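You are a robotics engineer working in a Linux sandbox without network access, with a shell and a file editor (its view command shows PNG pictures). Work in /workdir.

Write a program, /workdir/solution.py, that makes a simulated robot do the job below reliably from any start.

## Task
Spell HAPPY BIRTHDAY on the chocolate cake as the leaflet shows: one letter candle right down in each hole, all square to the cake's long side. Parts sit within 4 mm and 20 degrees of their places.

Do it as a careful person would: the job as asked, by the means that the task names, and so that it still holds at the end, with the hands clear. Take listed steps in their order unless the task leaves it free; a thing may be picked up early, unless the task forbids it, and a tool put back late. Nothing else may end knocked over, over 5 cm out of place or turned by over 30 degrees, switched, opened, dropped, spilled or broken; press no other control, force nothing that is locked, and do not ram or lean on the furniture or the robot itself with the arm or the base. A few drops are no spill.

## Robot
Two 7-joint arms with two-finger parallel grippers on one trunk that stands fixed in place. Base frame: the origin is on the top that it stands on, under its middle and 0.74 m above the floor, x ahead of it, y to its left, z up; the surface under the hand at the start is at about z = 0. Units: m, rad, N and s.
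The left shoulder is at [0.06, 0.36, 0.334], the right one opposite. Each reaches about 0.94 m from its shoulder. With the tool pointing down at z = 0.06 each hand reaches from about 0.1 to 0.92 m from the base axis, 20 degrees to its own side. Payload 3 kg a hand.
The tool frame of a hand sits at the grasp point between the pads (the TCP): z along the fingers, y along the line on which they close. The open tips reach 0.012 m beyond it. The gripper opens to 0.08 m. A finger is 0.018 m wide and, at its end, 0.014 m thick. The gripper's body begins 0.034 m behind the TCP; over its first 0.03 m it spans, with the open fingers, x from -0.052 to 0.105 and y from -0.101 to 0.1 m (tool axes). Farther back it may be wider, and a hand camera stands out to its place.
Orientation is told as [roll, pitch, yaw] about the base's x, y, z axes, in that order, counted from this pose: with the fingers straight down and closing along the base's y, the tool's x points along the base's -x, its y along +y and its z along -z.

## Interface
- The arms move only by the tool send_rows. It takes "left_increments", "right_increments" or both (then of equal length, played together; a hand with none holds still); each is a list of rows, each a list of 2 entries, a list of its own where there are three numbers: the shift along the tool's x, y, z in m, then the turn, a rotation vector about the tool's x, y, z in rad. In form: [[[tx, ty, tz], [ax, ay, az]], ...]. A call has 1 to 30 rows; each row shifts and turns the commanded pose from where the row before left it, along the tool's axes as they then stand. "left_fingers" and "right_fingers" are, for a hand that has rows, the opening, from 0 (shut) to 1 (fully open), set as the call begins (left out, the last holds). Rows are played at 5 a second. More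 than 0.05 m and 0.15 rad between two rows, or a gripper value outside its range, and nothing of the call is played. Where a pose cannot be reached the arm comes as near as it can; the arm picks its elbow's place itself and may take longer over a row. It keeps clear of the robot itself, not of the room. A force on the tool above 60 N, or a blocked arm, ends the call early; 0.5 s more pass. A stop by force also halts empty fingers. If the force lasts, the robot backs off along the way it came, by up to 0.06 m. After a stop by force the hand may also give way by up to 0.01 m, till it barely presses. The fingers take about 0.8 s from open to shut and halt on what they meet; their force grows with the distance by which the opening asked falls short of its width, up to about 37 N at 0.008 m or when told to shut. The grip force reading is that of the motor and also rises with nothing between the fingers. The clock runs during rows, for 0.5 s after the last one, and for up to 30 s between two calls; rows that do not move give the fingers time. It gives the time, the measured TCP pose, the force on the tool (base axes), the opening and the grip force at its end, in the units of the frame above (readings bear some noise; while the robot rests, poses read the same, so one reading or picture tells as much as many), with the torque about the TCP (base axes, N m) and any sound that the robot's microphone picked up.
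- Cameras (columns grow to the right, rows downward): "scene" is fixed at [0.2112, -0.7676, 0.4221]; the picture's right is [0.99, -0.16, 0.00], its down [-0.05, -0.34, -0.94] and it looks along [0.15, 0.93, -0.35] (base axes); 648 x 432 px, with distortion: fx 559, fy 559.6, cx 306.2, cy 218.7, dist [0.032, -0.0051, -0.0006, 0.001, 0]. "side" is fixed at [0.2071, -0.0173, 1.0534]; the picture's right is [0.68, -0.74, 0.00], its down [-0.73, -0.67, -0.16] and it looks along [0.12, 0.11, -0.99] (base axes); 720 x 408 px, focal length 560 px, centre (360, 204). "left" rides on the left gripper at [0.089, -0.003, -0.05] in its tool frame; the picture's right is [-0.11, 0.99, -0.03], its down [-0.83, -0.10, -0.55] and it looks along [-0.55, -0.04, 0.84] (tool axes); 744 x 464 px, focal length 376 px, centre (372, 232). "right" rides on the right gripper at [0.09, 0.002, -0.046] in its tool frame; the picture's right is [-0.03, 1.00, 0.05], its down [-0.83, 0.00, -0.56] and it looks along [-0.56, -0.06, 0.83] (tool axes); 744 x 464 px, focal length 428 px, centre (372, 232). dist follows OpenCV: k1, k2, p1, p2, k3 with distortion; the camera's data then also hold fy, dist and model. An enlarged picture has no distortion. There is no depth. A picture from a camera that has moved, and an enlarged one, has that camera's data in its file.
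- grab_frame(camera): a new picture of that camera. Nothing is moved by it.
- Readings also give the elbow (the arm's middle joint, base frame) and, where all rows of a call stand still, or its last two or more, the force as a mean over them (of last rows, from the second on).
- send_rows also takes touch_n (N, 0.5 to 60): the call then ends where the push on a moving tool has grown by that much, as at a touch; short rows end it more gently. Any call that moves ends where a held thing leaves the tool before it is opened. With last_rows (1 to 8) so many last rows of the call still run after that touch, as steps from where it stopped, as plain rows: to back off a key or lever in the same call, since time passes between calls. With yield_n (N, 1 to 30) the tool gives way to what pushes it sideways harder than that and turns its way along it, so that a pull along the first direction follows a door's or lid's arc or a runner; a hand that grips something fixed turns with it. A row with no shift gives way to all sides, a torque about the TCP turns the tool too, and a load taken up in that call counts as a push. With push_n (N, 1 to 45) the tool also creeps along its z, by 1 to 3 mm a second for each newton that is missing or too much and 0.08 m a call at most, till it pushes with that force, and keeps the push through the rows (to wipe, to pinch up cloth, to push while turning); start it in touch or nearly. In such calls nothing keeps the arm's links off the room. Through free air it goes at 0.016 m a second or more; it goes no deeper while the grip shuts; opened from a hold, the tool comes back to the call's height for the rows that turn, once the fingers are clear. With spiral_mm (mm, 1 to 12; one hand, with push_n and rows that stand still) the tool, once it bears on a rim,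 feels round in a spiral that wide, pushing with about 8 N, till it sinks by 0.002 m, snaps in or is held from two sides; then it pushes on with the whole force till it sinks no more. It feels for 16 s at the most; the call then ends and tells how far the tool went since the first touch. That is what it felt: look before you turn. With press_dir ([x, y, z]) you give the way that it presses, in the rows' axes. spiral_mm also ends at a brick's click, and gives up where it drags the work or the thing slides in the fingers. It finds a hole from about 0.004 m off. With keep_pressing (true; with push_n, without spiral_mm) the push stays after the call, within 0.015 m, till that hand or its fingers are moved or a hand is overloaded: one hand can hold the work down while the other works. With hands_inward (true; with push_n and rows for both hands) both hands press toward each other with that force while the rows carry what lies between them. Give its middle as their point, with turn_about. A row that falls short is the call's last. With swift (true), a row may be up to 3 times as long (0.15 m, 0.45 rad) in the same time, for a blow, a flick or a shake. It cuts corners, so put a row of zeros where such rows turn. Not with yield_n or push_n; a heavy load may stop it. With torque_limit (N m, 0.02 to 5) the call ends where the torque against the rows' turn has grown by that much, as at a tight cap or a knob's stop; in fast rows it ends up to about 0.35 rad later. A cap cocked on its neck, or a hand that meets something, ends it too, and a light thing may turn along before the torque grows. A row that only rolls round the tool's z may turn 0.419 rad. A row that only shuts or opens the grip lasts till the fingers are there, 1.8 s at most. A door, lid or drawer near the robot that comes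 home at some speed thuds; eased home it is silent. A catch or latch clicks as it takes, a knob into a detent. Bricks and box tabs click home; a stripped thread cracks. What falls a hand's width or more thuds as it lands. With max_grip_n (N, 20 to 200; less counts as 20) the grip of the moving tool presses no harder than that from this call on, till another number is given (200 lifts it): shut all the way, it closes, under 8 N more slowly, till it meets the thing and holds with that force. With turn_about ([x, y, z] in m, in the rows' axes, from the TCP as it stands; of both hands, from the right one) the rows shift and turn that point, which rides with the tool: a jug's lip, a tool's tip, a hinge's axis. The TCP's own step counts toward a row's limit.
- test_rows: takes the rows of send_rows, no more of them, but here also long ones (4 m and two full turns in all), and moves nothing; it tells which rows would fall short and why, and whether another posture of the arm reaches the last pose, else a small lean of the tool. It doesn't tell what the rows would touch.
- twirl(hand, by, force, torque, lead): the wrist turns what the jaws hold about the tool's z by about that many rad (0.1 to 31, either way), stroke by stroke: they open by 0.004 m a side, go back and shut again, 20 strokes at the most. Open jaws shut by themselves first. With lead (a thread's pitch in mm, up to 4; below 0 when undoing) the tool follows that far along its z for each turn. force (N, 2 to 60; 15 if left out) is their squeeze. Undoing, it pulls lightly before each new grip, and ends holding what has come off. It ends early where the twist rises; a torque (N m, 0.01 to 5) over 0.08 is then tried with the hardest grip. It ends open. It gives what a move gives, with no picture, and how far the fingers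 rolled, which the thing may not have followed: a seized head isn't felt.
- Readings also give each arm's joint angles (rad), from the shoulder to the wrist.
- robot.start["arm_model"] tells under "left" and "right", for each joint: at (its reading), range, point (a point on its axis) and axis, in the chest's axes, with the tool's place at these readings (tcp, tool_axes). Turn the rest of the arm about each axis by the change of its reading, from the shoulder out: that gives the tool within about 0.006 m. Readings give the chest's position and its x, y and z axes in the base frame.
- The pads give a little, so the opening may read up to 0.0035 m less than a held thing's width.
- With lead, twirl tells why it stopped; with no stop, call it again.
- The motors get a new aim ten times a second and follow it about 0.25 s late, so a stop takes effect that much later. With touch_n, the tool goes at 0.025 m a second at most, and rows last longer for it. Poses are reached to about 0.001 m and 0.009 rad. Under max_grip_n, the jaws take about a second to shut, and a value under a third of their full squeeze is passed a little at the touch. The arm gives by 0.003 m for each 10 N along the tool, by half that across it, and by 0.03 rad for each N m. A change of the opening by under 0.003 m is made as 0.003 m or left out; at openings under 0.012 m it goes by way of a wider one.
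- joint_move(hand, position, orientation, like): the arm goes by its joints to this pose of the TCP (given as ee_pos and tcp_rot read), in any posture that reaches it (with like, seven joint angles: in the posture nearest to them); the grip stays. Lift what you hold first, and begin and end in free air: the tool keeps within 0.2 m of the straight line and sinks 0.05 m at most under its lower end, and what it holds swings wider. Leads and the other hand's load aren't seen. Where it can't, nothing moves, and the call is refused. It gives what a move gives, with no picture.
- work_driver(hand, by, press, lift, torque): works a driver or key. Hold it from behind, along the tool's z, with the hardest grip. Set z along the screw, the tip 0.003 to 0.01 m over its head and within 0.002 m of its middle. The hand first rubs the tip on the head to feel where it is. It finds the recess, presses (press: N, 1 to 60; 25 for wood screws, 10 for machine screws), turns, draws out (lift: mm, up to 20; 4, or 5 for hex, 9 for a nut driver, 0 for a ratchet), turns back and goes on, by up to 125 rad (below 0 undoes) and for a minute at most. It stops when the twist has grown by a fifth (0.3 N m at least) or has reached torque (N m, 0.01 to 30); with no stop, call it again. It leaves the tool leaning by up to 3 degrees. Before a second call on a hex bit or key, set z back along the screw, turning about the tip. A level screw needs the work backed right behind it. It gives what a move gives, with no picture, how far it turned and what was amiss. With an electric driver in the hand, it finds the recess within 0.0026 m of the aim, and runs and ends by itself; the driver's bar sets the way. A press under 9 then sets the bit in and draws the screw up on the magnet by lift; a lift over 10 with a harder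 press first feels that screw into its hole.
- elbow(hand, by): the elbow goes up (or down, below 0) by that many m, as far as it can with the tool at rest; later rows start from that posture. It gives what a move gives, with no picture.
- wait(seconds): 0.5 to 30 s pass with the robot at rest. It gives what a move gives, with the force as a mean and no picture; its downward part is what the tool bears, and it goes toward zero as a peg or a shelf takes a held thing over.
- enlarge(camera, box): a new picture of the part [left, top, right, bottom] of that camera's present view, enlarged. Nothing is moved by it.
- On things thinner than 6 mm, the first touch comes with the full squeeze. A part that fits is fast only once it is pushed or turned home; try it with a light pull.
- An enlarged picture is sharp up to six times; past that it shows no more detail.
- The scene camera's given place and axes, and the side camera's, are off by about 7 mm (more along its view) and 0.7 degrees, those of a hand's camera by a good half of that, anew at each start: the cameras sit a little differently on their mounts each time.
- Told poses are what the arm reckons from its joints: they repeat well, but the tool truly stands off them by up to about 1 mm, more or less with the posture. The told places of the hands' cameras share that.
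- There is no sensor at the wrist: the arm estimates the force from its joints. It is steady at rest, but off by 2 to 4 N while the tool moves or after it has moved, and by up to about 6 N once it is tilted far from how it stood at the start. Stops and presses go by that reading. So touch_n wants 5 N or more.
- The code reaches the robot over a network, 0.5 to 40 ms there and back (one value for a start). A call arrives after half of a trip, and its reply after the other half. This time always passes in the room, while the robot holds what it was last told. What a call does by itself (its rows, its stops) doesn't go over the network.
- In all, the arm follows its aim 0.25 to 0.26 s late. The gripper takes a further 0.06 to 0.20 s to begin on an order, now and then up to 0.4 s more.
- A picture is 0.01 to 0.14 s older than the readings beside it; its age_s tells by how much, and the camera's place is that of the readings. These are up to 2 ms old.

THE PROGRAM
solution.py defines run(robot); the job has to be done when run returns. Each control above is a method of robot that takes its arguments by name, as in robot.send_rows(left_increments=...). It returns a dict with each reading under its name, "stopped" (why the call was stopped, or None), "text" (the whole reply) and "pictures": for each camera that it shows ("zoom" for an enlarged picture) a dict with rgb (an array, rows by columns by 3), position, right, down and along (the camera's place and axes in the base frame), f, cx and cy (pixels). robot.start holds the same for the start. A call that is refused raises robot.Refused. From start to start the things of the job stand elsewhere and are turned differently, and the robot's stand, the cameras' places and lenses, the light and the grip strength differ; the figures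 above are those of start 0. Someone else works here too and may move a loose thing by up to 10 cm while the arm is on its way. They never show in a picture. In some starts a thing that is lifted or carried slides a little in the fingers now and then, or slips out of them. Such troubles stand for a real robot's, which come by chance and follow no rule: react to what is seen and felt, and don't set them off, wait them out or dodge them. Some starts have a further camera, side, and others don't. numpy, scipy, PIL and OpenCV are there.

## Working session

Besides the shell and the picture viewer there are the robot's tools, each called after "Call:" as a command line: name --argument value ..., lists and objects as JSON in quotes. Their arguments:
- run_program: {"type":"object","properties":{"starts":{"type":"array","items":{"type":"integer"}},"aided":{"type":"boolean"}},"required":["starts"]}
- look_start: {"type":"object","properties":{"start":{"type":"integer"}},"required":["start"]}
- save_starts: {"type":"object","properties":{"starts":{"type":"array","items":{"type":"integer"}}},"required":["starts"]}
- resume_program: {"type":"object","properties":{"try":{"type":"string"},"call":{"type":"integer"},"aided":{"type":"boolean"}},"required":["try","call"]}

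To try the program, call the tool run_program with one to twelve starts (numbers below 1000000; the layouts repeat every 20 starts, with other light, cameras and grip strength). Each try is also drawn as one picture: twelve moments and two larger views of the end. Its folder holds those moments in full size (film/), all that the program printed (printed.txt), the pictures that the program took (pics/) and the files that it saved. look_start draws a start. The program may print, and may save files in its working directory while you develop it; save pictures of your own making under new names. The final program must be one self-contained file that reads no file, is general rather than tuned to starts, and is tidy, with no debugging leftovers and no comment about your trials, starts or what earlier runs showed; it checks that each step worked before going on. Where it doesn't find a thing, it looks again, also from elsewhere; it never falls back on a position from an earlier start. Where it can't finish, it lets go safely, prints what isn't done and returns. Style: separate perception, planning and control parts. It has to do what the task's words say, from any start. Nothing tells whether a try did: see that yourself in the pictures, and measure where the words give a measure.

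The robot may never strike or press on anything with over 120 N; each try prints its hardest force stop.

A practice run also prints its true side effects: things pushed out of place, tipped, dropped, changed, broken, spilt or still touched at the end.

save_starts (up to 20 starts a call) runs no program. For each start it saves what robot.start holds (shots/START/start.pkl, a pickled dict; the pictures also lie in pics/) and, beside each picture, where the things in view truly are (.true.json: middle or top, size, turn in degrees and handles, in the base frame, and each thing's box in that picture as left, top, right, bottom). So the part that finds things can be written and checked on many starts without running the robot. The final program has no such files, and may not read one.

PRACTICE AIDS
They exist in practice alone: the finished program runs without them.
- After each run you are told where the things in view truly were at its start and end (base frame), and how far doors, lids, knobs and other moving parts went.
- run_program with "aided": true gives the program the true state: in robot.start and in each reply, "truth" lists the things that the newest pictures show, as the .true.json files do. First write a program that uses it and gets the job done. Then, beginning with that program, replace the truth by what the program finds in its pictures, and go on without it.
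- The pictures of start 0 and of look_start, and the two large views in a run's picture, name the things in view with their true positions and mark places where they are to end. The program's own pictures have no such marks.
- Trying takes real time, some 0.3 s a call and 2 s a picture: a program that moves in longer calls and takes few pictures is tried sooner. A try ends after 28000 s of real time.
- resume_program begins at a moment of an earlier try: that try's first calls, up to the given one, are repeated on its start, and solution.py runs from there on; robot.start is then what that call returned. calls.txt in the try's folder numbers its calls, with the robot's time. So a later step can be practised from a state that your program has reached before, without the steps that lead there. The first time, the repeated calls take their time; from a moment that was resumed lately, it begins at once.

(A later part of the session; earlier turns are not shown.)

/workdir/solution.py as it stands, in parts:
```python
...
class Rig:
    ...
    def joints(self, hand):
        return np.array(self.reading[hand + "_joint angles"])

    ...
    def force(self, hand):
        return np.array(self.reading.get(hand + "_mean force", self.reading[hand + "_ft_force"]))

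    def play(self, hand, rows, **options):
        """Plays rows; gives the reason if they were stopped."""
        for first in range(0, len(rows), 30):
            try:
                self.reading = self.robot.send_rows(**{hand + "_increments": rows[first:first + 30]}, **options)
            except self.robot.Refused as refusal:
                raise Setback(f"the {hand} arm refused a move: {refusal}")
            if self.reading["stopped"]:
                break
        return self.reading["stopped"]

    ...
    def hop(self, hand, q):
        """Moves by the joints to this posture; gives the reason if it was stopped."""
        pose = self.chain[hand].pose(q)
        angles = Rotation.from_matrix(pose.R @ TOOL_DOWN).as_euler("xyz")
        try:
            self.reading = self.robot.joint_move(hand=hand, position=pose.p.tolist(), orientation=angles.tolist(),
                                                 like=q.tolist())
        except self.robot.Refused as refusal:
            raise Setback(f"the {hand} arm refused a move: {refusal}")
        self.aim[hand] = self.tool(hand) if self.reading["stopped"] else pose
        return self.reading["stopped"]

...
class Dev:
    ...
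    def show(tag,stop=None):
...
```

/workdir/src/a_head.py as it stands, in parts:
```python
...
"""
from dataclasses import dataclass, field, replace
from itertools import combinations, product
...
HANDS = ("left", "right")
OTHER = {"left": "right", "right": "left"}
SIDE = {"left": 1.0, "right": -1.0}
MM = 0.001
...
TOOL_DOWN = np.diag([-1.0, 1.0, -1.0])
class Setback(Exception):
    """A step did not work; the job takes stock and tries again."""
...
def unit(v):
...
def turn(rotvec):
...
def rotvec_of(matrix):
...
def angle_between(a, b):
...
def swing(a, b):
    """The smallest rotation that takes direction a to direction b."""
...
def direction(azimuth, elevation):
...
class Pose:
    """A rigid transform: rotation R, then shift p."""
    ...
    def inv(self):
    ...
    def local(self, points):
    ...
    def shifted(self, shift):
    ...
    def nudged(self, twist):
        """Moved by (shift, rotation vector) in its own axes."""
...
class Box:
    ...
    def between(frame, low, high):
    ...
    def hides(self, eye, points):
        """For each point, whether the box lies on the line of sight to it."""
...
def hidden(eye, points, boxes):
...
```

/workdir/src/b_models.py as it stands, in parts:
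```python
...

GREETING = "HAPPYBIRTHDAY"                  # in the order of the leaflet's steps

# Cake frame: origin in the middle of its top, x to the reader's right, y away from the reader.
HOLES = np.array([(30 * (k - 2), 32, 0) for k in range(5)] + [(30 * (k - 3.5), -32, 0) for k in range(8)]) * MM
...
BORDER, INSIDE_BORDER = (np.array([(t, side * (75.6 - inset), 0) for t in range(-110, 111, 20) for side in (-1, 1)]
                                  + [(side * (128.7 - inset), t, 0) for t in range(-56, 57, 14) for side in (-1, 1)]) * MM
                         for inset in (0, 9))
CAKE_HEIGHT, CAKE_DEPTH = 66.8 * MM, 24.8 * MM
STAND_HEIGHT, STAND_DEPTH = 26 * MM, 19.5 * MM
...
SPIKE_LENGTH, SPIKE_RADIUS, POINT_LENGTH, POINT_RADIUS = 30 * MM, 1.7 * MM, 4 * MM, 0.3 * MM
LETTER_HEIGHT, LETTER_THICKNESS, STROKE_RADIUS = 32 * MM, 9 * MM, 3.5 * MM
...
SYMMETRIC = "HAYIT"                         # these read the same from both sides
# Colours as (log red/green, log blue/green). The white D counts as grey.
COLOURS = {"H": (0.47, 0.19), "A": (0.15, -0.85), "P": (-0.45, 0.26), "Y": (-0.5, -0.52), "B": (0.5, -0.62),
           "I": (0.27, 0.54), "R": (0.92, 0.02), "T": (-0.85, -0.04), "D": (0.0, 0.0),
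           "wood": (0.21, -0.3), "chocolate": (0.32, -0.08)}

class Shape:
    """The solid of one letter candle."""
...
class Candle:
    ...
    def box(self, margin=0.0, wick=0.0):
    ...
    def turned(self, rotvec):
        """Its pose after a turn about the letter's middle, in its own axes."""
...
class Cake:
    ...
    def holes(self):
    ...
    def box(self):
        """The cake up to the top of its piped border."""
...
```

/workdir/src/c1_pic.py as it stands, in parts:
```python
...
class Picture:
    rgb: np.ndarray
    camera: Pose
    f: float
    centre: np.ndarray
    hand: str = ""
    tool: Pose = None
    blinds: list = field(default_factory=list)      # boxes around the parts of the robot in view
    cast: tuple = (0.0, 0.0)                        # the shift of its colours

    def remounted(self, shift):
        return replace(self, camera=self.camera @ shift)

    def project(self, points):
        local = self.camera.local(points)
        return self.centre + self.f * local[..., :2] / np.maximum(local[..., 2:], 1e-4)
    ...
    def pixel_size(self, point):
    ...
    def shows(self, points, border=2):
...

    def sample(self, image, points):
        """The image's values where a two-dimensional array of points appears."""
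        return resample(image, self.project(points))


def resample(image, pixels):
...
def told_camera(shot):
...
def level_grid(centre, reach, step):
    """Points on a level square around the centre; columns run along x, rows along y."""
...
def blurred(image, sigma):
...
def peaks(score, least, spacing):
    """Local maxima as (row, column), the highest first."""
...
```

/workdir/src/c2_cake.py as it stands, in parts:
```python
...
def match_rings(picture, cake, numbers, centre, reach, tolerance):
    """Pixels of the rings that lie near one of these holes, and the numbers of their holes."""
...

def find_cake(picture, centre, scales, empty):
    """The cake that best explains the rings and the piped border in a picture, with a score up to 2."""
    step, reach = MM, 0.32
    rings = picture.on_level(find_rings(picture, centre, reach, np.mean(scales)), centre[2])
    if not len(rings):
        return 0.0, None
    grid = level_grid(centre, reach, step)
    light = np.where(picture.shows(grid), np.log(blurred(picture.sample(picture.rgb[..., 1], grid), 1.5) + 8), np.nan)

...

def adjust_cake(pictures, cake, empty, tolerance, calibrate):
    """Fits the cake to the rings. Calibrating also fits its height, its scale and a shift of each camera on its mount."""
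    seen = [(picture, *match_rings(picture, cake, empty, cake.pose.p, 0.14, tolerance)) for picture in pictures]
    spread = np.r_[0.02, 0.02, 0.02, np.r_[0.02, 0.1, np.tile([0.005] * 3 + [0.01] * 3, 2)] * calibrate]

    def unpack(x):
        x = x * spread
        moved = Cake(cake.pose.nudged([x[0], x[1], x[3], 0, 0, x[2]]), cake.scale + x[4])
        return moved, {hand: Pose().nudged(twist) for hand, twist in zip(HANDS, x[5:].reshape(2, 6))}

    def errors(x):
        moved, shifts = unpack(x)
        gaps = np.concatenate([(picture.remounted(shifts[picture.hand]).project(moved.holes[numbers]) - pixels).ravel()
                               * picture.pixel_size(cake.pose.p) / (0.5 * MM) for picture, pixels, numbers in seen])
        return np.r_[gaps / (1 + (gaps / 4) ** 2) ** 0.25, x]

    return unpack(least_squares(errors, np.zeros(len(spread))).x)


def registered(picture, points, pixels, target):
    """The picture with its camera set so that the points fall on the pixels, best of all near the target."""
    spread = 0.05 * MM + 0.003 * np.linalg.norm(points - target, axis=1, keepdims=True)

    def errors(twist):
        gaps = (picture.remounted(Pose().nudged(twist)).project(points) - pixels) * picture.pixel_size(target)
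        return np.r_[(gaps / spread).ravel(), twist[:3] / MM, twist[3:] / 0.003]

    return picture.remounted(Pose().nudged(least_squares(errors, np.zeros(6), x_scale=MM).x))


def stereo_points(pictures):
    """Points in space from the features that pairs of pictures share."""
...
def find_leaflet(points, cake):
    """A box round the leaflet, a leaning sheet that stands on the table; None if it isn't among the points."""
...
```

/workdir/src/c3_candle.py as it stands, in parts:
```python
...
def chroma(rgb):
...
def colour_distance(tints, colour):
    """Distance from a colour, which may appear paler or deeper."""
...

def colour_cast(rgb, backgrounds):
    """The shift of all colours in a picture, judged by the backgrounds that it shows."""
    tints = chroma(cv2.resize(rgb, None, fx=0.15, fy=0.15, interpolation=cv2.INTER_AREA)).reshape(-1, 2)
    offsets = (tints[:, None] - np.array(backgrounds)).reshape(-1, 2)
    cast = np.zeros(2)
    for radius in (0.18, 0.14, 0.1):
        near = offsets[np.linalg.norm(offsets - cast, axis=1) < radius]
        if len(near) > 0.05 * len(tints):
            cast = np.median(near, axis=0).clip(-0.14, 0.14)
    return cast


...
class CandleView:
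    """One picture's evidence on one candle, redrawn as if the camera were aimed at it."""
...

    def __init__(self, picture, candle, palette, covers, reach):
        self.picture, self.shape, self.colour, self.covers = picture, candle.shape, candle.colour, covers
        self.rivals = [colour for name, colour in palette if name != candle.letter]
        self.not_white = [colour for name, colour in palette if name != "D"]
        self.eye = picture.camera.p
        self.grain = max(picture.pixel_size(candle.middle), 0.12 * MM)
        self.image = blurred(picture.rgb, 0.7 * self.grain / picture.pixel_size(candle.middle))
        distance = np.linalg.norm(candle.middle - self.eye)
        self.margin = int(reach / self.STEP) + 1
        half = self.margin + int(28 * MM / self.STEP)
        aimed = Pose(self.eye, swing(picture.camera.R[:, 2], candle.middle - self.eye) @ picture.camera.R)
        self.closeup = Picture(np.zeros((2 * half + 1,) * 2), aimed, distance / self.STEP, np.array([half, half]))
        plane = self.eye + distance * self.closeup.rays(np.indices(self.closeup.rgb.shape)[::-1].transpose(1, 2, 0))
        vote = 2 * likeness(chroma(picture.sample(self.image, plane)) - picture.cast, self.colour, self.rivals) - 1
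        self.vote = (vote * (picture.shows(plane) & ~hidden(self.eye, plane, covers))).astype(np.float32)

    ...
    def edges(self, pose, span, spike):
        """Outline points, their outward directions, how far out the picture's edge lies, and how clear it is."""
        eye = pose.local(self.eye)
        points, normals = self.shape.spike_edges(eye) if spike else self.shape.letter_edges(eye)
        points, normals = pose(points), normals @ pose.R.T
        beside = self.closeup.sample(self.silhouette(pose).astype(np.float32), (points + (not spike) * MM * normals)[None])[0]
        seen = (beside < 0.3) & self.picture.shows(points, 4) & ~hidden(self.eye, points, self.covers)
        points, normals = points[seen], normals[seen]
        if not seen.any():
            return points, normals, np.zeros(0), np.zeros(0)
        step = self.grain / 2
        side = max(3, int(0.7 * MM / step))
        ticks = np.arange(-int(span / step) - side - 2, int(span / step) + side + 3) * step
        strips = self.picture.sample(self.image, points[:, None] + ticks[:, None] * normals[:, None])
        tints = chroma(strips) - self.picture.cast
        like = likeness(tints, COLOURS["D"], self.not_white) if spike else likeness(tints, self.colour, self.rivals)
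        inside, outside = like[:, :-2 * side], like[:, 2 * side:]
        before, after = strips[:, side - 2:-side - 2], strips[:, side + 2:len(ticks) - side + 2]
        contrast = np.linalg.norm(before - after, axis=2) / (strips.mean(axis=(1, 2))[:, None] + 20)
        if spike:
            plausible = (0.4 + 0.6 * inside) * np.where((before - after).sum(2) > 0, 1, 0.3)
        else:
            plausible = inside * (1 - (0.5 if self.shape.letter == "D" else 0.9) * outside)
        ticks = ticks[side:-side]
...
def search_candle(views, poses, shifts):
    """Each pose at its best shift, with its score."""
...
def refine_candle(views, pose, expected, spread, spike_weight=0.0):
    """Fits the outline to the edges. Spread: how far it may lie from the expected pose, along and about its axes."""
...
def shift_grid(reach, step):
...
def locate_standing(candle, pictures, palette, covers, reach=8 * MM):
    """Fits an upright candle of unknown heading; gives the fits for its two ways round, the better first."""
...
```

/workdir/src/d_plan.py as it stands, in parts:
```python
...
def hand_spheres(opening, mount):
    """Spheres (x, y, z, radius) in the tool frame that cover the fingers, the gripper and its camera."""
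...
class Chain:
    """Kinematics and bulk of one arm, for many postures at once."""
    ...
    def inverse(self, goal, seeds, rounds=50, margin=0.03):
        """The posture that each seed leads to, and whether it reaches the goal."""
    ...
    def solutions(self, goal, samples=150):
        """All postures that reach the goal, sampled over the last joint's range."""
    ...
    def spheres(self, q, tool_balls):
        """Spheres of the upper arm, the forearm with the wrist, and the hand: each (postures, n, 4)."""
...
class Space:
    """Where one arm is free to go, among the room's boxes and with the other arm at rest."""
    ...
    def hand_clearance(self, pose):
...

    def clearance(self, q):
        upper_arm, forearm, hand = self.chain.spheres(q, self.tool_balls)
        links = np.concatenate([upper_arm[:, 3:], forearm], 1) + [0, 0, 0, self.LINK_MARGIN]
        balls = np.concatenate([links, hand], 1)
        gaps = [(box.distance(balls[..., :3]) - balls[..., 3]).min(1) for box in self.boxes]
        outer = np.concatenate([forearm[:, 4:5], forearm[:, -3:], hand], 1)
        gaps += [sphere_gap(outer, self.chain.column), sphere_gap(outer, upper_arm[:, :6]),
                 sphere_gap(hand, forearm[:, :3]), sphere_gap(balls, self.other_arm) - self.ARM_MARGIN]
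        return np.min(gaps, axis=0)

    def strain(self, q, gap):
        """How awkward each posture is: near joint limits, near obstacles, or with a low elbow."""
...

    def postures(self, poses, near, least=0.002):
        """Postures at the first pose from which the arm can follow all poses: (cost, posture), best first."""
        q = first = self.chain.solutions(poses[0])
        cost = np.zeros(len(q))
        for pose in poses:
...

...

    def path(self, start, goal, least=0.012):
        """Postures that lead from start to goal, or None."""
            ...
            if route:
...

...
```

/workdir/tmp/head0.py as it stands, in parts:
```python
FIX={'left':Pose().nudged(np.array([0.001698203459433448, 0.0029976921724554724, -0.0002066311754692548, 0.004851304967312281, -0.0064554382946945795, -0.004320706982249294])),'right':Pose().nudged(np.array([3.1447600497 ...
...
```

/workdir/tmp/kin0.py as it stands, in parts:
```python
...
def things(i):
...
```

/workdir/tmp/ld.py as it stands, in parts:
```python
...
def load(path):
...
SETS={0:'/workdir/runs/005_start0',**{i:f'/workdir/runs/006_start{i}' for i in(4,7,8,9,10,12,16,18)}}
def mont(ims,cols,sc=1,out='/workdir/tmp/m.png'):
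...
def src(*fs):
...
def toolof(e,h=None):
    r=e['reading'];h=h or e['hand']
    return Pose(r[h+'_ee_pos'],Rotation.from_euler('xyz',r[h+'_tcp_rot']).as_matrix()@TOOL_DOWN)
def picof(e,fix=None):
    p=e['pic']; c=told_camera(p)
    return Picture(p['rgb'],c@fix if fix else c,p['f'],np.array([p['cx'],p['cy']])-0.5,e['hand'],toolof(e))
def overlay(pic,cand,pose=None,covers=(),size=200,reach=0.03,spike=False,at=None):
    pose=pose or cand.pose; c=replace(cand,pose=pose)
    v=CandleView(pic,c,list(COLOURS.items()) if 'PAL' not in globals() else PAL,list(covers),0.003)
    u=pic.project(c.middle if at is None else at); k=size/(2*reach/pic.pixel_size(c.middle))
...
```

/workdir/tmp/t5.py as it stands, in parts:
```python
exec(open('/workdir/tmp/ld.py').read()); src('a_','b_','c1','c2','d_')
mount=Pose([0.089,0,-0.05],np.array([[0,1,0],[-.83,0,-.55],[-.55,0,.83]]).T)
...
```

```bash
cd /workdir; python - <<'E'
s=open('/workdir/src/b_models.py').read()
s=s.replace('''"T": (-0.85, -0.04), "D": (0.0, 0.0),
           "wood": (0.21, -0.3), "chocolate": (0.32, -0.08)}''','''"T": (-0.85, -0.04), "D": GREY}''').replace('''COLOURS = {''','''GREY, WOOD, CHOCOLATE = (0.0, 0.0), (0.21, -0.3), (0.32, -0.08)
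COLOURS = {''')
open('/workdir/src/b_models.py','w').write(s)
s=open('/workdir/src/c3_candle.py').read()
s=s.replace('''candle, palette, covers, reach):''','''candle, backgrounds, covers, reach):''')
s=s.replace('''        self.rivals = [colour for name, colour in palette if name != candle.letter]
        self.not_white = [colour for name, colour in palette if name != "D"]
''','''        self.rivals = backgrounds + [colour for letter, colour in COLOURS.items()
                                     if letter != candle.letter and np.linalg.norm(colour - candle.colour) > 0.25]
        self.not_white = backgrounds + [colour for colour in COLOURS.values() if colour != GREY]
''').replace('COLOURS["D"]','GREY').replace('palette','backgrounds')
open('/workdir/src/c3_candle.py','w').write(s+'\n\n')
s=open('/workdir/tmp/ld.py').read().replace("list(COLOURS.items()) if 'PAL' not in globals() else PAL","[WOOD,CHOCOLATE] if 'PAL' not in globals() else PAL"); open('/workdir/tmp/ld.py','w').write(s)
E
cat > src/c4_stand.py <<'E'
# ======================================================================================
# Perception: the stands and the candles in them
# ======================================================================================

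def tints_at(pictures, points, covers, sigma):
    """For each picture the tints at a two-dimensional array of points; NaN where it doesn't show them."""
    tints = []
    for picture in pictures:
        image = blurred(picture.rgb, min(sigma / picture.pixel_size(points.mean(axis=(0, 1))), 8))
        seen = picture.shows(points) & ~hidden(picture.camera.p, points, covers)
        tints.append(np.where(seen[..., None], chroma(picture.sample(image, points)) - picture.cast, np.nan))
    return np.array(tints)


def mean_seen(values):
    return np.nansum(values, axis=0) / np.maximum(np.isfinite(values).sum(axis=0), 1)


def typical_tint(tints):
    tints = tints.reshape(-1, 2)
    return np.median(tints[np.isfinite(tints[:, 0])], axis=0)


def chocolate_tint(pictures, cake):
    return typical_tint(tints_at(pictures, cake.pose(level_grid(np.zeros(3), 0.06, 4 * MM)), [], MM))


def find_stands(pictures, cake, covers):
    """Boxes round the wooden stands, and the tint of their wood."""
    step, height = 3 * MM, STAND_HEIGHT * cake.scale
    grid = level_grid(np.array([*WORK_CENTRE[:2], cake.table_height + height]), 0.66, step)[:, 110:-80]
    tints = tints_at(pictures, grid, covers, 2 * MM)
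    along, aside = tints @ unit(WOOD), tints @ unit([-WOOD[1], WOOD[0]])
    wooden = np.where(np.isfinite(along), (along > 0.17) & (np.abs(aside) < 0.04 + 0.35 * along), np.nan)
    mask = cv2.morphologyEx((mean_seen(wooden) > 0.7).astype(np.uint8), cv2.MORPH_OPEN, np.ones((3, 3), np.uint8))
    stands, tops = [], np.zeros_like(mask)
    for outline in cv2.findContours(mask, cv2.RETR_EXTERNAL, cv2.CHAIN_APPROX_NONE)[0]:
        if 0.01 < cv2.contourArea(outline) * step ** 2 < 0.12:
            middle, size, angle = cv2.minAreaRect(outline)
            pose = Pose(grid[0, 0] + np.array([*middle, 0]) * step - height / 2 * Z, turn(Z * np.radians(angle)))
            stands.append(Box(pose, np.array([*np.add(size, 1) * step, height]) / 2))
            cv2.drawContours(tops, [outline], 0, 1, -1)
    return stands, typical_tint(tints[:, tops > 0]) if stands else np.array(WOOD)


def find_spots(pictures, stand, scale, wood, covers):
    """Where something stands out of the stand: (place of its tip, its colour) for the likeliest spots."""
    step = 1.5 * MM
    tip_height = stand.half[2] - STAND_DEPTH * scale
    rise = (SPIKE_LENGTH + LETTER_HEIGHT / 2) * scale * Z
    tips = stand.pose(level_grid(tip_height * Z, stand.half[:2].max(), step))
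    tints = tints_at(pictures, tips + rise, covers, 0.7 * MM)
    odd = np.linalg.norm(tints - wood, axis=-1)
    seen = np.isfinite(odd)
    spread = np.array([blurred(np.tanh(np.nan_to_num(layer) / 0.3) ** 2, 3 * MM / step) for layer in odd])
    score = np.exp(mean_seen(np.where(seen, np.log(spread + 0.01), np.nan))) * (seen.sum(0) > 1)
    score *= (np.abs(stand.pose.local(tips))[..., :2] < stand.half[:2] - 8 * MM).all(axis=-1)
    spots = []
    for row, column in peaks(blurred(score, 2), 0.2, 33)[:9]:
        near = np.linalg.norm(tips - tips[row, column], axis=-1) < 9 * MM
        values, oddness = tints[:, near][seen[:, near]], odd[:, near][seen[:, near]]
        spots.append((tips[row, column], typical_tint(values[oddness > 0.55 * np.percentile(oddness, 85)])))
    return spots


def read_spots(sightings, letters, scale, backgrounds, covers):
    """Tells by colour and shape which of the letters stands at which spot. A sighting is (tip, colour, pictures)."""
    merit = np.zeros((len(sightings), len(letters)))
    candles = {}
    for row, (tip, colour, pictures) in enumerate(sightings):
        mismatch = {letter: colour_distance(colour, COLOURS[letter]) for letter in COLOURS}
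        for letter in set(letters) & set(sorted(mismatch, key=mismatch.get)[:3]):
            if mismatch[letter] < min(mismatch.values()) + 0.25:
                candle = Candle(Shape(letter, scale), Pose(tip), colour)
                fit, reverse = locate_standing(candle, pictures, backgrounds, covers)
                doubt = letter not in SYMMETRIC and fit.support < reverse.support + 0.04
                candles[row, letter] = None if doubt or fit.support < 0.4 else replace(candle, pose=fit.pose)
                merit[row, np.array(list(letters)) == letter] = max(fit.support - 0.5 * mismatch[letter], 0)
                if 'DEBUG' in globals(): DEBUG.append((row, letter, colour.round(2), round(float(mismatch[letter]), 2), round(fit.support, 2), round(reverse.support, 2)))
    chosen = [candles.get((row, letters[column])) for row, column in zip(*linear_sum_assignment(-merit))]
    return [candle for candle in chosen if candle]


E
cat > tmp/t6.py <<'E'
exec(open('/workdir/tmp/ld.py').read()); src('a_','b_','c1','c2','c3','c4')
WORK_CENTRE=np.array([0.35,0,0.063])
cal=pickle.load(open('/workdir/tmp/cal2.pkl','rb'))
for i in SETS:
    x=cal[i][0]; FIX={'left':Pose().nudged(x[8:14]),'right':Pose().nudged(x[21:27])}; s=x[6]/0.03
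    cake=Cake(Pose(*cal[i][1]),s); L=load(SETS[i]); t0=time.time()
    P=[picof(e,FIX[e['hand']]) for e in L if e['tag'] in('survey','leaflet')]
    for p in P: p.cast=colour_cast(p.rgb,[GREY])
    leaf=find_leaflet(stereo_points(P),cake); cov=[leaf,cake.box()]
    stands,wood=find_stands(P,cake,cov); choc=chocolate_tint(P,cake)
    print(i,wood.round(2),choc.round(2),[((b.pose.p*1000).round()[:2],(b.half*2000).round()[:2]) for b in stands],[(t['centre'][:2],t['size'][:2]) for t in things(i) if 'stand' in t['name']])
    S=[]; DEBUG=[]
    for b in stands:
        h='left' if b.pose.p[1]>0 else 'right'
        C=[picof(e,FIX[h]) for e in L if e['tag']=='stand' and e['hand']==h]
        for p in C: p.cast=colour_cast(p.rgb,[GREY,wood,choc])
        if len(C)<3: C+=[p for p in P if p.hand==h][:1]
        S+=[(*sp,C) for sp in find_spots(C,b,s,wood,cov)]; print('   views',len(C),'spots',len(S),end='')
    cs=read_spots(S,GREETING,s,[wood,choc],cov); out=[]
    for c in cs:
        m=c.pose(Z*c.shape.length/2); t=min([t for t in things(i) if 'letter' in t['name']],key=lambda t:np.linalg.norm(t['centre']-m))
        dy=(np.degrees(np.arctan2(c.pose.R[1,0],c.pose.R[0,0]))-t['yaw']+90)%(180 if c.letter in SYMMETRIC else 360)-90
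        out.append(f"{c.letter}{'' if t['name'][7].upper()==c.letter else '!!!'} {np.linalg.norm(t['centre']-m)*1000:.1f} {dy:.0f}")
    print('\n  ',len(cs),' | '.join(out),round(time.time()-t0,1))
    print('  ',' '.join(f"{d[0]}{d[1]}:{d[3]}/{d[4]}" for d in DEBUG))
E
python tmp/t6.py
```

```text
0 [ 0.22 -0.29] [ 0.26 -0.1 ] [(array([338., 348.]), array([195., 225.])), (array([ 312., -239.]), array([190., 191.]))] [([0.337, 0.348], [0.192, 0.223])]
   views 2 spots 9   views 3 spots 16
   13 P 1.6 -1 | T 1.9 -0 | Y 1.2 0 | Y 0.7 0 | H 1.0 0 | A 1.3 -1 | B 1.8 -1 | P 1.2 -0 | R 1.4 -1 | H 0.5 0 | I 0.5 0 | A 1.0 1 | D 0.8 -0 3.7
   0P:0.01/0.89 1T:0.05/0.88 2Y:0.06/0.9 3Y:0.05/0.89 4H:0.01/0.84 5A:0.07/0.96 5B:0.31/0.4 6B:0.09/0.86 7D:0.02/0.27 8D:0.0/0.27 9P:0.02/0.8 10R:0.05/0.72 11H:0.02/0.83 12I:0.02/0.84 13A:0.0/0.79 14D:0.01/0.21 15D:0.02/0.83
4 [ 0.19 -0.36] [ 0.27 -0.12] [(array([356., 304.]), array([228., 210.])), (array([ 368., -364.]), array([206., 190.]))] [([0.371, -0.369], [0.17, 0.2])]
   views 3 spots 9   views 3 spots 16
   13 P 0.9 0 | A 1.3 -0 | T 0.7 -0 | Y 0.6 0 | Y 0.6 1 | B 0.9 0 | H 0.8 1 | P 1.1 0 | I 0.7 1 | R 1.1 -0 | A 1.3 -0 | H 0.6 0 | D 1.0 0 4.9
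   0P:0.1/0.82 1A:0.04/0.87 2T:0.05/0.82 3Y:0.02/0.85 4Y:0.02/0.85 5A:0.3/0.33 5B:0.2/0.79 6R:0.25/0.7 6H:0.11/0.82 7D:0.03/0.26 8D:0.01/0.18 9P:0.12/0.89 10I:0.06/0.84 11R:0.52/0.76 11B:0.37/0.64 12A:0.11/0.87 13R:0.31/0.59 13H:0.09/0.81 14D:0.01/0.17 15D:0.03/0.86
7 [ 0.15 -0.36] [ 0.29 -0.2 ] [(array([321., 405.]), array([233., 215.])), (array([ 414., -297.]), array([198., 211.])), (array([ 263., -629.]), array([ 66., 327.]))] [([0.322, 0.41], [0.197, 0.228])]
   views 3 spots 9   views 3 spots 17   views 3 spots 19
   13 P 0.6 1 | T 1.2 0 | A 0.4 -0 | Y 0.7 -1 | Y 0.8 0 | H 1.0 -0 | B 0.6 1 | P 1.4 -0 | I 0.9 2 | R 0.3 -1 | H 1.0 -0 | A 1.8 0 | D 1.8 0 6.1
   0P:0.1/0.86 1T:0.06/0.76 2A:0.05/0.81 3Y:0.02/0.85 4Y:0.02/0.86 5R:0.3/0.69 5H:0.09/0.81 6A:0.29/0.42 6B:0.16/0.72 7D:0.03/0.23 8D:0.05/0.15 9P:0.06/0.9 10I:0.03/0.9 11R:0.2/0.75 12H:0.02/0.85 13A:0.07/0.83 14D:0.02/0.13 15D:0.02/0.91 16D:0.01/0.13 17D:0.21/0.12 17B:0.44/0.05 17H:0.35/0.05 18D:0.11/0.19 18H:0.34/0.05
8 [ 0.25 -0.27] [ 0.27 -0.18] [(array([358., 289.]), array([202., 215.])), (array([ 275., -357.]), array([177., 197.]))] [([0.36, 0.296], [0.182, 0.211])]
   views 3 spots 9   views 1 spots 9
   7 P 1.7 -0 | T 1.1 -0 | Y 1.1 0 | Y 0.8 -0 | H 1.1 -0 | A 0.9 -0 | B 1.2 -0 2.8
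   0P:0.01/0.83 1T:0.07/0.89 2Y:0.06/0.87 3Y:0.05/0.89 4H:0.0/0.83 5D:0.01/0.19 6A:0.07/0.9 6B:0.28/0.38 7B:0.1/0.72 8D:0.03/0.26
9 [ 0.17 -0.28] [ 0.28 -0.03] [(array([327., 188.]), array([210., 235.])), (array([ 247., -431.]), array([189., 216.]))] [([0.248, -0.435], [0.178, 0.21])]
   views 3 spots 9   views 1 spots 9
   7 A 0.6 0 | P 0.5 0 | B 0.8 -0 | T 0.5 -0 | Y 0.5 0 | Y 0.9 0 | H 0.6 1 3.1
   0A:0.08/0.87 1P:0.09/0.86 2A:0.32/0.28 2B:0.26/0.88 3T:0.07/0.86 4Y:0.06/0.9 5Y:0.05/0.91 6R:0.26/0.62 6H:0.06/0.76 7D:0.01/0.24 8D:0.01/0.19
10 [ 0.27 -0.27] [ 0.29 -0.05] [(array([285., 275.]), array([211., 230.])), (array([ 372., -323.]), array([180., 206.]))] [([0.373, -0.324], [0.172, 0.202])]
   views 1 spots 0   views 3 spots 7
   6 P 0.5 -0 | I 0.8 1 | R 0.2 0 | H 0.8 0 | A 0.4 1 | D 0.6 -0 2.3
   0P:0.01/0.87 1I:0.01/0.92 2R:0.01/0.81 3H:0.02/0.85 4A:0.01/0.89 5D:0.03/0.9 6D:0.0/0.19
12 [ 0.21 -0.2 ] [ 0.28 -0.06] [(array([264., 310.]), array([228., 210.])), (array([ 314., -321.]), array([183., 201.]))] [([0.315, -0.323], [0.173, 0.204])]
   views 1 spots 0   views 1 spots 0
   0  0.7
   
16 [ 0.23 -0.38] [ 0.26 -0.08] [(array([365., 259.]), array([204., 219.])), (array([ 366., -376.]), array([200., 184.]))] [([0.368, -0.382], [0.166, 0.195])]
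   views 3 spots 9   views 3 spots 17
   13 P 0.9 -0 | H 1.2 0 | T 0.4 -0 | Y 0.9 -0 | A 0.5 -0 | Y 0.7 -0 | B 1.5 -0 | P 1.5 1 | I 1.8 1 | R 1.9 -0 | H 1.4 0 | A 1.9 0 | D 1.5 -0 4.8
   0T:0.27/0.46 0P:0.1/0.88 1H:0.06/0.89 2T:0.15/0.65 3Y:0.12/0.89 4A:0.13/0.9 4B:0.37/0.27 5Y:0.11/0.9 6D:0.03/0.14 7B:0.2/0.87 8D:0.01/0.12 9T:0.28/0.41 9P:0.09/0.81 10I:0.01/0.8 11R:0.23/0.81 12H:0.06/0.83 13D:0.02/0.2 14A:0.03/0.91 15D:0.02/0.87 16D:0.01/0.22
18 [ 0.25 -0.31] [ 0.28 -0.12] [(array([317., 345.]), array([188., 207.])), (array([ 387., -323.]), array([188., 173.]))] [([0.388, -0.328], [0.157, 0.185])]
   views 3 spots 8   views 3 spots 16
   12 P 0.9 1 | T 0.6 1 | Y 0.3 -0 | Y 0.4 1 | H 0.4 1 | A 0.7 0 | R 0.6 -0 | P 1.0 1 | I 0.3 1 | H 0.6 -0 | A 0.8 0 | D 0.3 -0 5.0
   0P:0.04/0.76 1T:0.14/0.83 1P:0.31/0.56 2Y:0.04/0.79 3Y:0.06/0.83 4H:0.03/0.79 5D:0.01/0.16 6A:0.07/0.84 6B:0.28/0.48 7D:0.02/0.16 8R:0.15/0.86 8H:0.36/0.55 9P:0.05/0.86 10I:0.01/0.89 11H:0.06/0.87 11I:0.29/0.26 12D:0.01/0.14 13A:0.04/0.89 14D:0.01/0.9 15D:0.02/0.19
```

```bash
cd /workdir; cat > tmp/t7.py <<'E'
exec(open('/workdir/tmp/t6.py').read().replace('for i in SETS','for i in (18,)'))
b=stands[0]; C=[picof(e,FIX['left']) for e in L if e['tag']=='stand' and e['hand']=='left']
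for p in C: p.cast=colour_cast(p.rgb,[GREY,wood,choc])
print(find_spots(C,b,s,wood,cov)); print([(t['name'][7],t['centre']) for t in things(18) if 'letter' in t['name']])
mont([p.rgb for p in C],3,0.8)
E
python tmp/t7.py | tail -2
```

```text
[(array([0.3078, 0.2993, 0.0059]), array([-0.3256,  0.2192])), (array([0.3849, 0.3384, 0.0059]), array([-0.5373, -0.0442])), (array([0.2485, 0.4405, 0.0059]), array([-0.0005,  0.014 ])), (array([0.3194, 0.3475, 0.0059]), array([-0.3526, -0.398 ])), (array([0.3986, 0.3891, 0.0059]), array([-0.3825, -0.4209])), (array([0.3267, 0.4042, 0.0059]), array([0.3629, 0.1222])), (array([0.2234, 0.3354, 0.0059]), array([ 0.0106, -0.0132])), (array([0.3736, 0.2841, 0.0059]), array([ 0.1502, -0.6315]))]
[('h', [0.453, -0.307, 0.034]), ('a', [0.374, 0.282, 0.034]), ('p', [0.388, -0.327, 0.034]), ('p', [0.307, 0.297, 0.034]), ('y', [0.398, 0.389, 0.034]), ('b', [0.239, 0.311, 0.034]), ('i', [0.471, -0.357, 0.034]), ('r', [0.305, -0.297, 0.034]), ('t', [0.385, 0.337, 0.034]), ('h', [0.328, 0.403, 0.034]), ('d', [0.435, -0.252, 0.034]), ('a', [0.371, -0.275, 0.034]), ('y', [0.319, 0.348, 0.034])]
```

View /workdir/tmp/m.png

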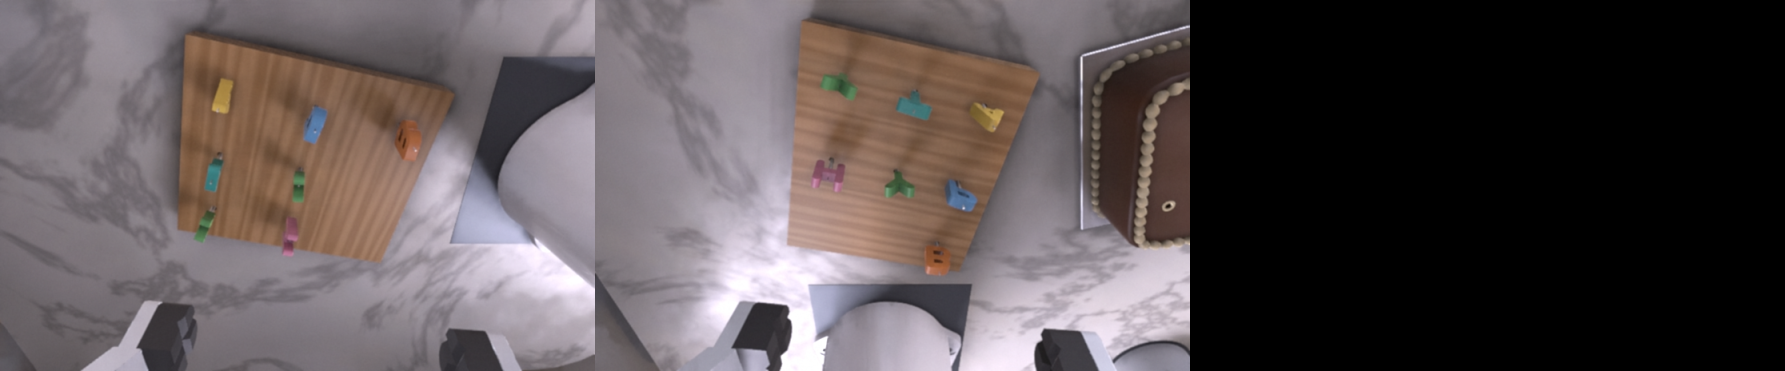

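```bash
cd /workdir; python - <<'E'
s=open('/workdir/src/c4_stand.py').read()
a=s.index('    odd = np.linalg.norm(tints - wood'); b=s.index('def read_spots')
s=s[:a]+'''    seen = np.isfinite(tints[..., 0])
    within = (np.abs(stand.pose.local(tips))[..., :2] < stand.half[:2] - 8 * MM).all(axis=-1) & (seen.sum(0) > 1)
    woodiness = np.clip(tints @ wood / (wood @ wood), 0, 1)
    colourful = np.tanh(np.linalg.norm(tints - woodiness[..., None] * wood, axis=-1) / 0.25) ** 2
    white = np.exp(-np.sum(tints ** 2, axis=-1) / (0.3 * wood @ wood))
    spots = []
    for layers, most in ((colourful, 9), (white, 4)):
        smooth = np.array([blurred(np.nan_to_num(layer), 3 * MM / step) for layer in layers])
        score = np.exp(mean_seen(np.where(seen, np.log(smooth + 0.01), np.nan))) * seen.any(0)
        for row, column in peaks((blurred(score, 2) - blurred(score, 10)) * within, 0.1, 21)[:most]:
            near = np.linalg.norm(tips - tips[row, column], axis=-1) < 9 * MM
            values, weights = tints[:, near][seen[:, near]], layers[:, near][seen[:, near]]
            spots.append((tips[row, column], typical_tint(values[weights > 0.6 * np.percentile(weights, 85)])))
    return spots


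'''+s[b:]
s=s.replace('''        if 0.01 < cv2.contourArea(outline) * step ** 2 < 0.12:
            middle, size, angle = cv2.minAreaRect(outline)
''','''        middle, size, angle = cv2.minAreaRect(outline)
        if 0.01 < cv2.contourArea(outline) * step ** 2 < 0.12 and min(size) * step > 0.11:
''').replace('0.66, step)[:, 110:-80]','0.63, step)[:, 100:-80]')
s=s.replace('sightings, letters, scale,','sightings, letters, colours, scale,').replace('colour_distance(colour, COLOURS[letter]) for letter in COLOURS','colour_distance(colour, colours[letter]) for letter in colours').replace('+ 0.25:','+ 0.4:')
open('/workdir/src/c4_stand.py','w').write(s)
E
sed -i 's/S,GREETING,s/S,GREETING,COLOURS,s/; /for d in DEBUG/d' tmp/t6.py; python tmp/t6.py | grep -v array
```

```text
   views 2 spots 11   views 3 spots 20
   13 Y 1.2 0 | Y 0.7 0 | T 1.9 -1 | A 1.3 -1 | P 1.6 -1 | H 1.0 0 | B 1.8 -1 | R 1.4 -1 | A 1.0 1 | P 1.2 -0 | I 0.5 0 | H 0.5 0 | D 0.8 -0 8.0
   views 3 spots 11   views 3 spots 20
   13 A 1.3 -0 | Y 0.6 0 | Y 0.6 1 | B 0.9 0 | T 0.7 -0 | P 0.9 0 | H 0.8 1 | A 1.3 -0 | I 0.7 1 | R 1.1 0 | P 1.1 0 | H 0.6 0 | D 1.0 0 9.2
   views 3 spots 11   views 3 spots 20
   13 A 0.4 -0 | Y 0.7 -1 | Y 0.8 0 | T 1.1 0 | B 0.6 1 | P 0.6 1 | H 1.0 -0 | A 1.8 0 | R 0.4 -1 | I 0.9 2 | P 1.4 -0 | H 1.0 -0 | D 1.8 0 9.3
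   views 3 spots 11   views 1 spots 11
   7 Y 1.1 0 | Y 0.8 -0 | T 1.1 -0 | A 0.9 -0 | P 1.7 -0 | H 1.1 -0 | B 1.2 -0 5.2
   views 3 spots 11   views 1 spots 11
   7 A 0.6 0 | Y 0.5 0 | T 0.6 -0 | Y 0.9 0 | P 0.5 0 | B 0.8 -0 | H 0.6 1 4.9
   views 1 spots 0   views 3 spots 9
   6 A 0.4 1 | I 0.8 1 | R 0.2 0 | P 0.5 -0 | H 0.8 0 | D 0.6 -0 4.5
   views 1 spots 0   views 1 spots 0
   0  0.7
   views 3 spots 11   views 3 spots 20
   13 Y 0.9 -0 | A 0.5 -0 | T 0.4 -0 | Y 0.7 -0 | P 0.9 -0 | H 1.2 0 | B 1.5 -0 | I 1.8 1 | R 1.9 -0 | A 1.9 0 | P 1.5 1 | H 1.4 0 | D 1.5 -0 8.6
   views 3 spots 11   views 3 spots 20
   13 Y 0.3 -0 | Y 0.4 1 | T 0.6 1 | P 0.9 1 | A 0.7 0 | H 0.4 1 | B 0.8 1 | R 0.6 -0 | I 0.3 0 | P 1.0 1 | H 0.6 -0 | A 0.8 0 | D 0.3 -0 9.3
```

```bash
cd /workdir; python - <<'E'
s=open('/workdir/src/b_models.py').read()
s=s.replace('''GREETING = "HAPPYBIRTHDAY"                  # in the order of the leaflet's steps
''','''GREETING = "HAPPYBIRTHDAY"                  # in the order of the leaflet's steps
WORK_CENTRE = np.array([0.35, 0, 0.065])    # the middle of the table in front of the robot, at a cake's height
''')
s+='''
    def seat(self, hole):
        """The pose of a candle that is right down in this hole."""
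        return self.pose @ Pose((HOLES[hole] - CAKE_DEPTH * Z) * self.scale)


@dataclass
class Scene:
    """What is known of the things on the table."""

    cake: Cake = None
    leaflet: Box = None
    stands: list = field(default_factory=list)
    loose: list = field(default_factory=list)       # candles that are still to be set
    placed: dict = field(default_factory=dict)      # candles on the cake, by hole
    colours: dict = field(default_factory=COLOURS.copy)
    wood: tuple = WOOD
    chocolate: tuple = CHOCOLATE

    @property
    def backgrounds(self):
        return [self.wood, self.chocolate]

    @property
    def empty_holes(self):
        return [hole for hole in range(len(HOLES)) if hole not in self.placed]

    def things(self, without=None):
        """Boxes round the leaflet and the candles."""
        candles = [candle for candle in [*self.loose, *self.placed.values()] if candle is not without]
        return [self.leaflet] * bool(self.leaflet) + [candle.box(MM, wick=4 * MM) for candle in candles]


def hand_boxes(tool, opening, mount):
    """Boxes round the fingers, the gripper, the wrist and, last, the camera."""
    boxes = [Box.between(tool, [-0.0115, side * opening / 2, top], [0.0115, side * (opening / 2 + thickness), bottom])
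             for side in (-1, 1) for top, bottom, thickness in ((-0.012, 0.0125, 0.017), (-0.04, -0.005, 0.028))]
    return boxes + [Box.between(tool, [-0.03, -0.103, -0.11], [0.03, 0.103, -0.034]),
                    Box.between(tool, [-0.07, -0.07, -0.33], [0.07, 0.07, -0.1]),
                    Box.between(tool @ mount, [-0.022, -0.022, -0.04], [0.022, 0.022, 0.004])]


'''
open('/workdir/src/b_models.py','w').write(s)

s=open('/workdir/src/c2_cake.py').read()
s=s.replace('''def registered(''','''def border_in_place(picture, cake, covers):
    """Whether the piped border runs where it should, along the long and the short sides, as far as they show."""
    points = cake.pose((np.array([BORDER, INSIDE_BORDER]) + 2 * MM * Z) * cake.scale)
    seen = picture.sees(points, covers).all(0)
    border, inside = picture.sample(blurred(picture.rgb[..., 1], 2), points) + 8
    short = np.abs(BORDER[:, 0]) == BORDER[:, 0].max()
    return all((border > 1.25 * inside)[part].mean() > 0.5 for part in (seen & short, seen & ~short) if part.sum() > 3)


def registered(''')
open('/workdir/src/c2_cake.py','w').write(s)

s=open('/workdir/src/c1_pic.py').read()
s=s.replace('''    def sample(self''','''    def sees(self, points, covers):
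        return self.shows(points) & ~hidden(self.camera.p, points, covers)

    def sample(self''').replace('''    tool: Pose = None
''','')
open('/workdir/src/c1_pic.py','w').write(s)
s=open('/workdir/tmp/ld.py').read().replace(",e['hand'],toolof(e))",",e['hand'])"); open('/workdir/tmp/ld.py','w').write(s)

s=open('/workdir/src/c4_stand.py').read()
s=s.replace('''        seen = picture.shows(points) & ~hidden(picture.camera.p, points, covers)
''','''        seen = picture.sees(points, covers)
''')
s='\n'.join(l for l in s.split('\n') if 'DEBUG' not in l)
open('/workdir/src/c4_stand.py','w').write(s)

s=open('/workdir/src/c3_candle.py').read()
s=s.replace('(picture.shows(plane) & ~hidden(self.eye, plane, covers))','picture.sees(plane, covers)')
s=s.replace('self.picture.shows(points, 4) & ~hidden(self.eye, points, self.covers)','self.picture.sees(points, self.covers)')
s+='''def relocate(candle, pictures, backgrounds, covers, reach, headings, spread):
    """Fits a candle that is within reach (along x, y, z) and these turns about the vertical of its pose."""
    views = [CandleView(picture, candle, backgrounds, covers, max(reach)) for picture in pictures]
    poses = [candle.turned(candle.pose.R[2] * np.radians(angle)) for angle in headings]
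    pose = search_candle(views, poses, shift_grid(reach, MM))[0][1]
    return refine_candle(views, pose, pose, spread)


def spike_evidence(picture, near):
    """A map of thin, pale things, and the picture's pixels per cell of it."""
    shrink = max(1.0, 0.5 * MM / picture.pixel_size(near))
    pale = cv2.resize(picture.rgb.min(axis=2), None, fx=1 / shrink, fy=1 / shrink, interpolation=cv2.INTER_AREA)
    pale = blurred(pale, 1)
    ground = cv2.morphologyEx(pale, cv2.MORPH_OPEN, cv2.getStructuringElement(cv2.MORPH_ELLIPSE, (13, 13)))
    return blurred(np.tanh((pale - ground) / (pale + 10) / 0.25), 1), shrink


def locate_held(candle, tool, pictures, backgrounds, covers, slide, pivot):
    """Fits a candle in the fingers. It may have slid along the pads, and pivoted on them, by this much."""
    shifts = shift_grid((slide, MM, slide), MM) @ tool.R.T
    heights = np.r_[-5, -3.5, -2, 2:13:2, 15:28:3] * MM
    weights = np.r_[[-1.2] * 3, [1] * 6, [0.6] * 5] / 9
    evidence = [spike_evidence(picture, candle.pose.p) for picture in pictures]
    found = []
    for angle in np.arange(-pivot, pivot + 0.01, 0.02):
        pose = tool @ Pose(R=turn(angle * Y)) @ tool.inv() @ candle.pose
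        points = shifts[:, None] + pose(heights[:, None] * Z)
        score = sum(resample(thin, (picture.project(points) + 0.5) / shrink - 0.5) @ weights
                    for picture, (thin, shrink) in zip(pictures, evidence)) - 5 * np.linalg.norm(shifts, axis=1)
        found.append((score.max(), pose.shifted(shifts[score.argmax()])))
    pose = max(found, key=lambda entry: entry[0])[1]
    closing = np.abs(tool.R[:, 1] @ pose.R) > 0.7
    spread = np.r_[np.where(closing, 0.002, 0.005), np.where(closing, 0.2, 0.03)]
    fits = [refine_candle([CandleView(picture, replace(candle, pose=start), backgrounds, covers, 4 * MM)
                           for picture in pictures], start, start, spread, spike_weight=2) for start in (pose, candle.pose)]
    return max(fits, key=lambda fit: fit.support + 2 * min(fit.spike_support))


'''
open('/workdir/src/c3_candle.py','w').write(s)

s=open('/workdir/src/d_plan.py').read()
s=s.replace('''    def clearance(self, q):
        upper_arm''','''    def gaps(self, q):
        """The clearance to each obstacle, for each posture."""
        upper_arm''').replace('''        return np.min(gaps, axis=0)

    def strain''','''        return np.array(gaps)

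    def clearance(self, q):
        return self.gaps(q).min(axis=0)

    def strain''')
a=s.index('    def postures('); b=s.index('    def path(')
s=s[:a]+'''    def posture(self, poses, near, least=0.002):
        """The best posture at the last pose among those that can follow all the poses: (cost, posture)."""
        q = self.chain.solutions(poses[0])
        cost = np.zeros(len(q))
        for pose in poses:
            if len(q):
                moved, reached = self.chain.inverse(pose, q, rounds=12)
                gap = self.clearance(moved)
                good = reached & (np.abs(moved - q).max(1) < 0.6) & (gap > least)
                q, cost = moved[good], np.maximum(cost, self.strain(moved, gap))[good]
        if not len(q):
            return np.inf, None
        cost += 0.12 * np.linalg.norm(q - near, axis=1) + 0.1 * (np.abs(q[:, 2]) + np.abs(q[:, 4]))
        return cost.min(), q[cost.argmin()]

    def is_free(self, a, b, least):
        """Whether the straight way in joint space is clear; near its ends it may be as tight as they are."""
        steps = int(np.abs(b - a).max() / 0.04) + 3
        gaps = self.gaps(np.linspace(a, b, steps))
        ramp = np.arange(steps) * 0.001 - 0.003
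        return bool((gaps >= np.minimum(least, np.minimum(gaps[:, :1] + ramp, gaps[:, -1:] + ramp[::-1]))).all())

'''+s[b:]
open('/workdir/src/d_plan.py','w').write(s)
E
cat > src/e_choose.py <<'E'
# ======================================================================================
# Planning: views, grips and transfers
# ======================================================================================

REST = np.array([0, -0.7, 0, 2.0, 0, 1.5, 0])   # raised, above the arm's own side of the table
FACE_OPENING = 0.026
ROOM = [Box.between(Pose(), *corners) for corners in (     # the trunk, and bounds that the arms keep within
    ([-0.3, -0.04, 0], [0.1, 0.04, 1.2]), ([-1, 0.66, 0], [2, 1, 2]), ([0.78, -1, 0], [1, 1, 2]))]
RING_RIM = 6 * MM * np.array([X, Y, -X, -Y])


@dataclass
class Descent:
    """A way straight down from a posture in free air to a pose of the tool."""

    cost: float
    posture: np.ndarray = None
    bottom: Pose = None


@dataclass
class Load:
    """A candle in a hand, and its pose in the tool frame."""

    hand: str
    candle: Candle
    held: Pose


def straightened(candle):
    """The pose of a standing candle once the fingers have set it upright in its hole."""
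    pivot = 0.012 * Z
    return Pose(candle.pose(pivot) - pivot, swing(candle.pose.R[:, 2], Z) @ candle.pose.R)


def face_grip(shape, side, tilt):
    """The tool in the candle's frame, with the pads on the letter's faces and the camera raised by the tilt."""
    return Pose((shape.length - 10 * MM) * Z, turn(side * np.pi * Z) @ TOOL_DOWN @ turn(np.radians(tilt) * Y))


class Planner:
    """Chooses views, grips and ways from the robot's state and the scene. It moves nothing."""

    def __init__(self, rig, eyes, scene):
        self.rig, self.eyes, self.scene = rig, eyes, scene
        self.tried = Counter()      # choices that were made before cost more, so that a new attempt differs

    def obstacles(self, without):
        scene = self.scene
        if not scene.leaflet:
            return ROOM + [Box.between(Pose(), [0.2, -1, -1], [1, 1, 0.29])]
        table = Box.between(Pose(), [-1, -1, -1], [1, 1, scene.cake.table_height])
        return ROOM + [table, scene.cake.box()] + scene.stands + scene.things(without)

    def arm_spheres(self, hand, postures):
        chain = self.rig.chain[hand]
        parts = chain.spheres(postures, hand_spheres(FACE_OPENING, self.eyes.mount(hand)))
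        return np.vstack([chain.column] + [part.reshape(-1, 4) for part in parts])

    def space(self, hand, opening=FACE_OPENING, without=None, other_postures=REST):
        return Space(self.rig.chain[hand], hand_spheres(opening, self.eyes.mount(hand)), self.obstacles(without),
                     self.arm_spheres(OTHER[hand], other_postures))

    def low_zone(self):
        """Up to here a candle on the cake could reach, wherever the cake is."""
        top = self.scene.cake.pose.p[2] if self.scene.cake else WORK_CENTRE[2]
        return Box.between(Pose(), [-1, -1, -1], [1, 1, top + 0.05])

    def route(self, hand, posture, load):
        space = self.space(hand, self.rig.width(hand), other_postures=self.rig.joints(OTHER[hand]))
        space.boxes.append(self.low_zone())
        if load and load.hand == hand:
            balls = np.c_[load.held(np.outer([0, 0.015, 0.046], Z)), [0.006, 0.01, 0.018]]
            space.tool_balls = np.vstack([space.tool_balls, balls])
        return space.path(self.rig.joints(hand), posture)

    # ----- views

    def view_pose(self, hand, target, azimuth, elevation, distance):
        """The tool's pose when its camera looks at the target from this direction (in degrees)."""
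        back, down = (direction(np.radians(azimuth), np.radians(elevation + extra)) for extra in (0, 90))
        return Pose(target + distance * back, np.c_[np.cross(back, down), down, -back]) @ self.eyes.mount(hand).inv()

    def view_posture(self, space, hand, pose):
        if space.hand_clearance(pose) < 0.02:
            return np.inf, None
        return space.posture([pose], self.rig.joints(hand), least=0.015)

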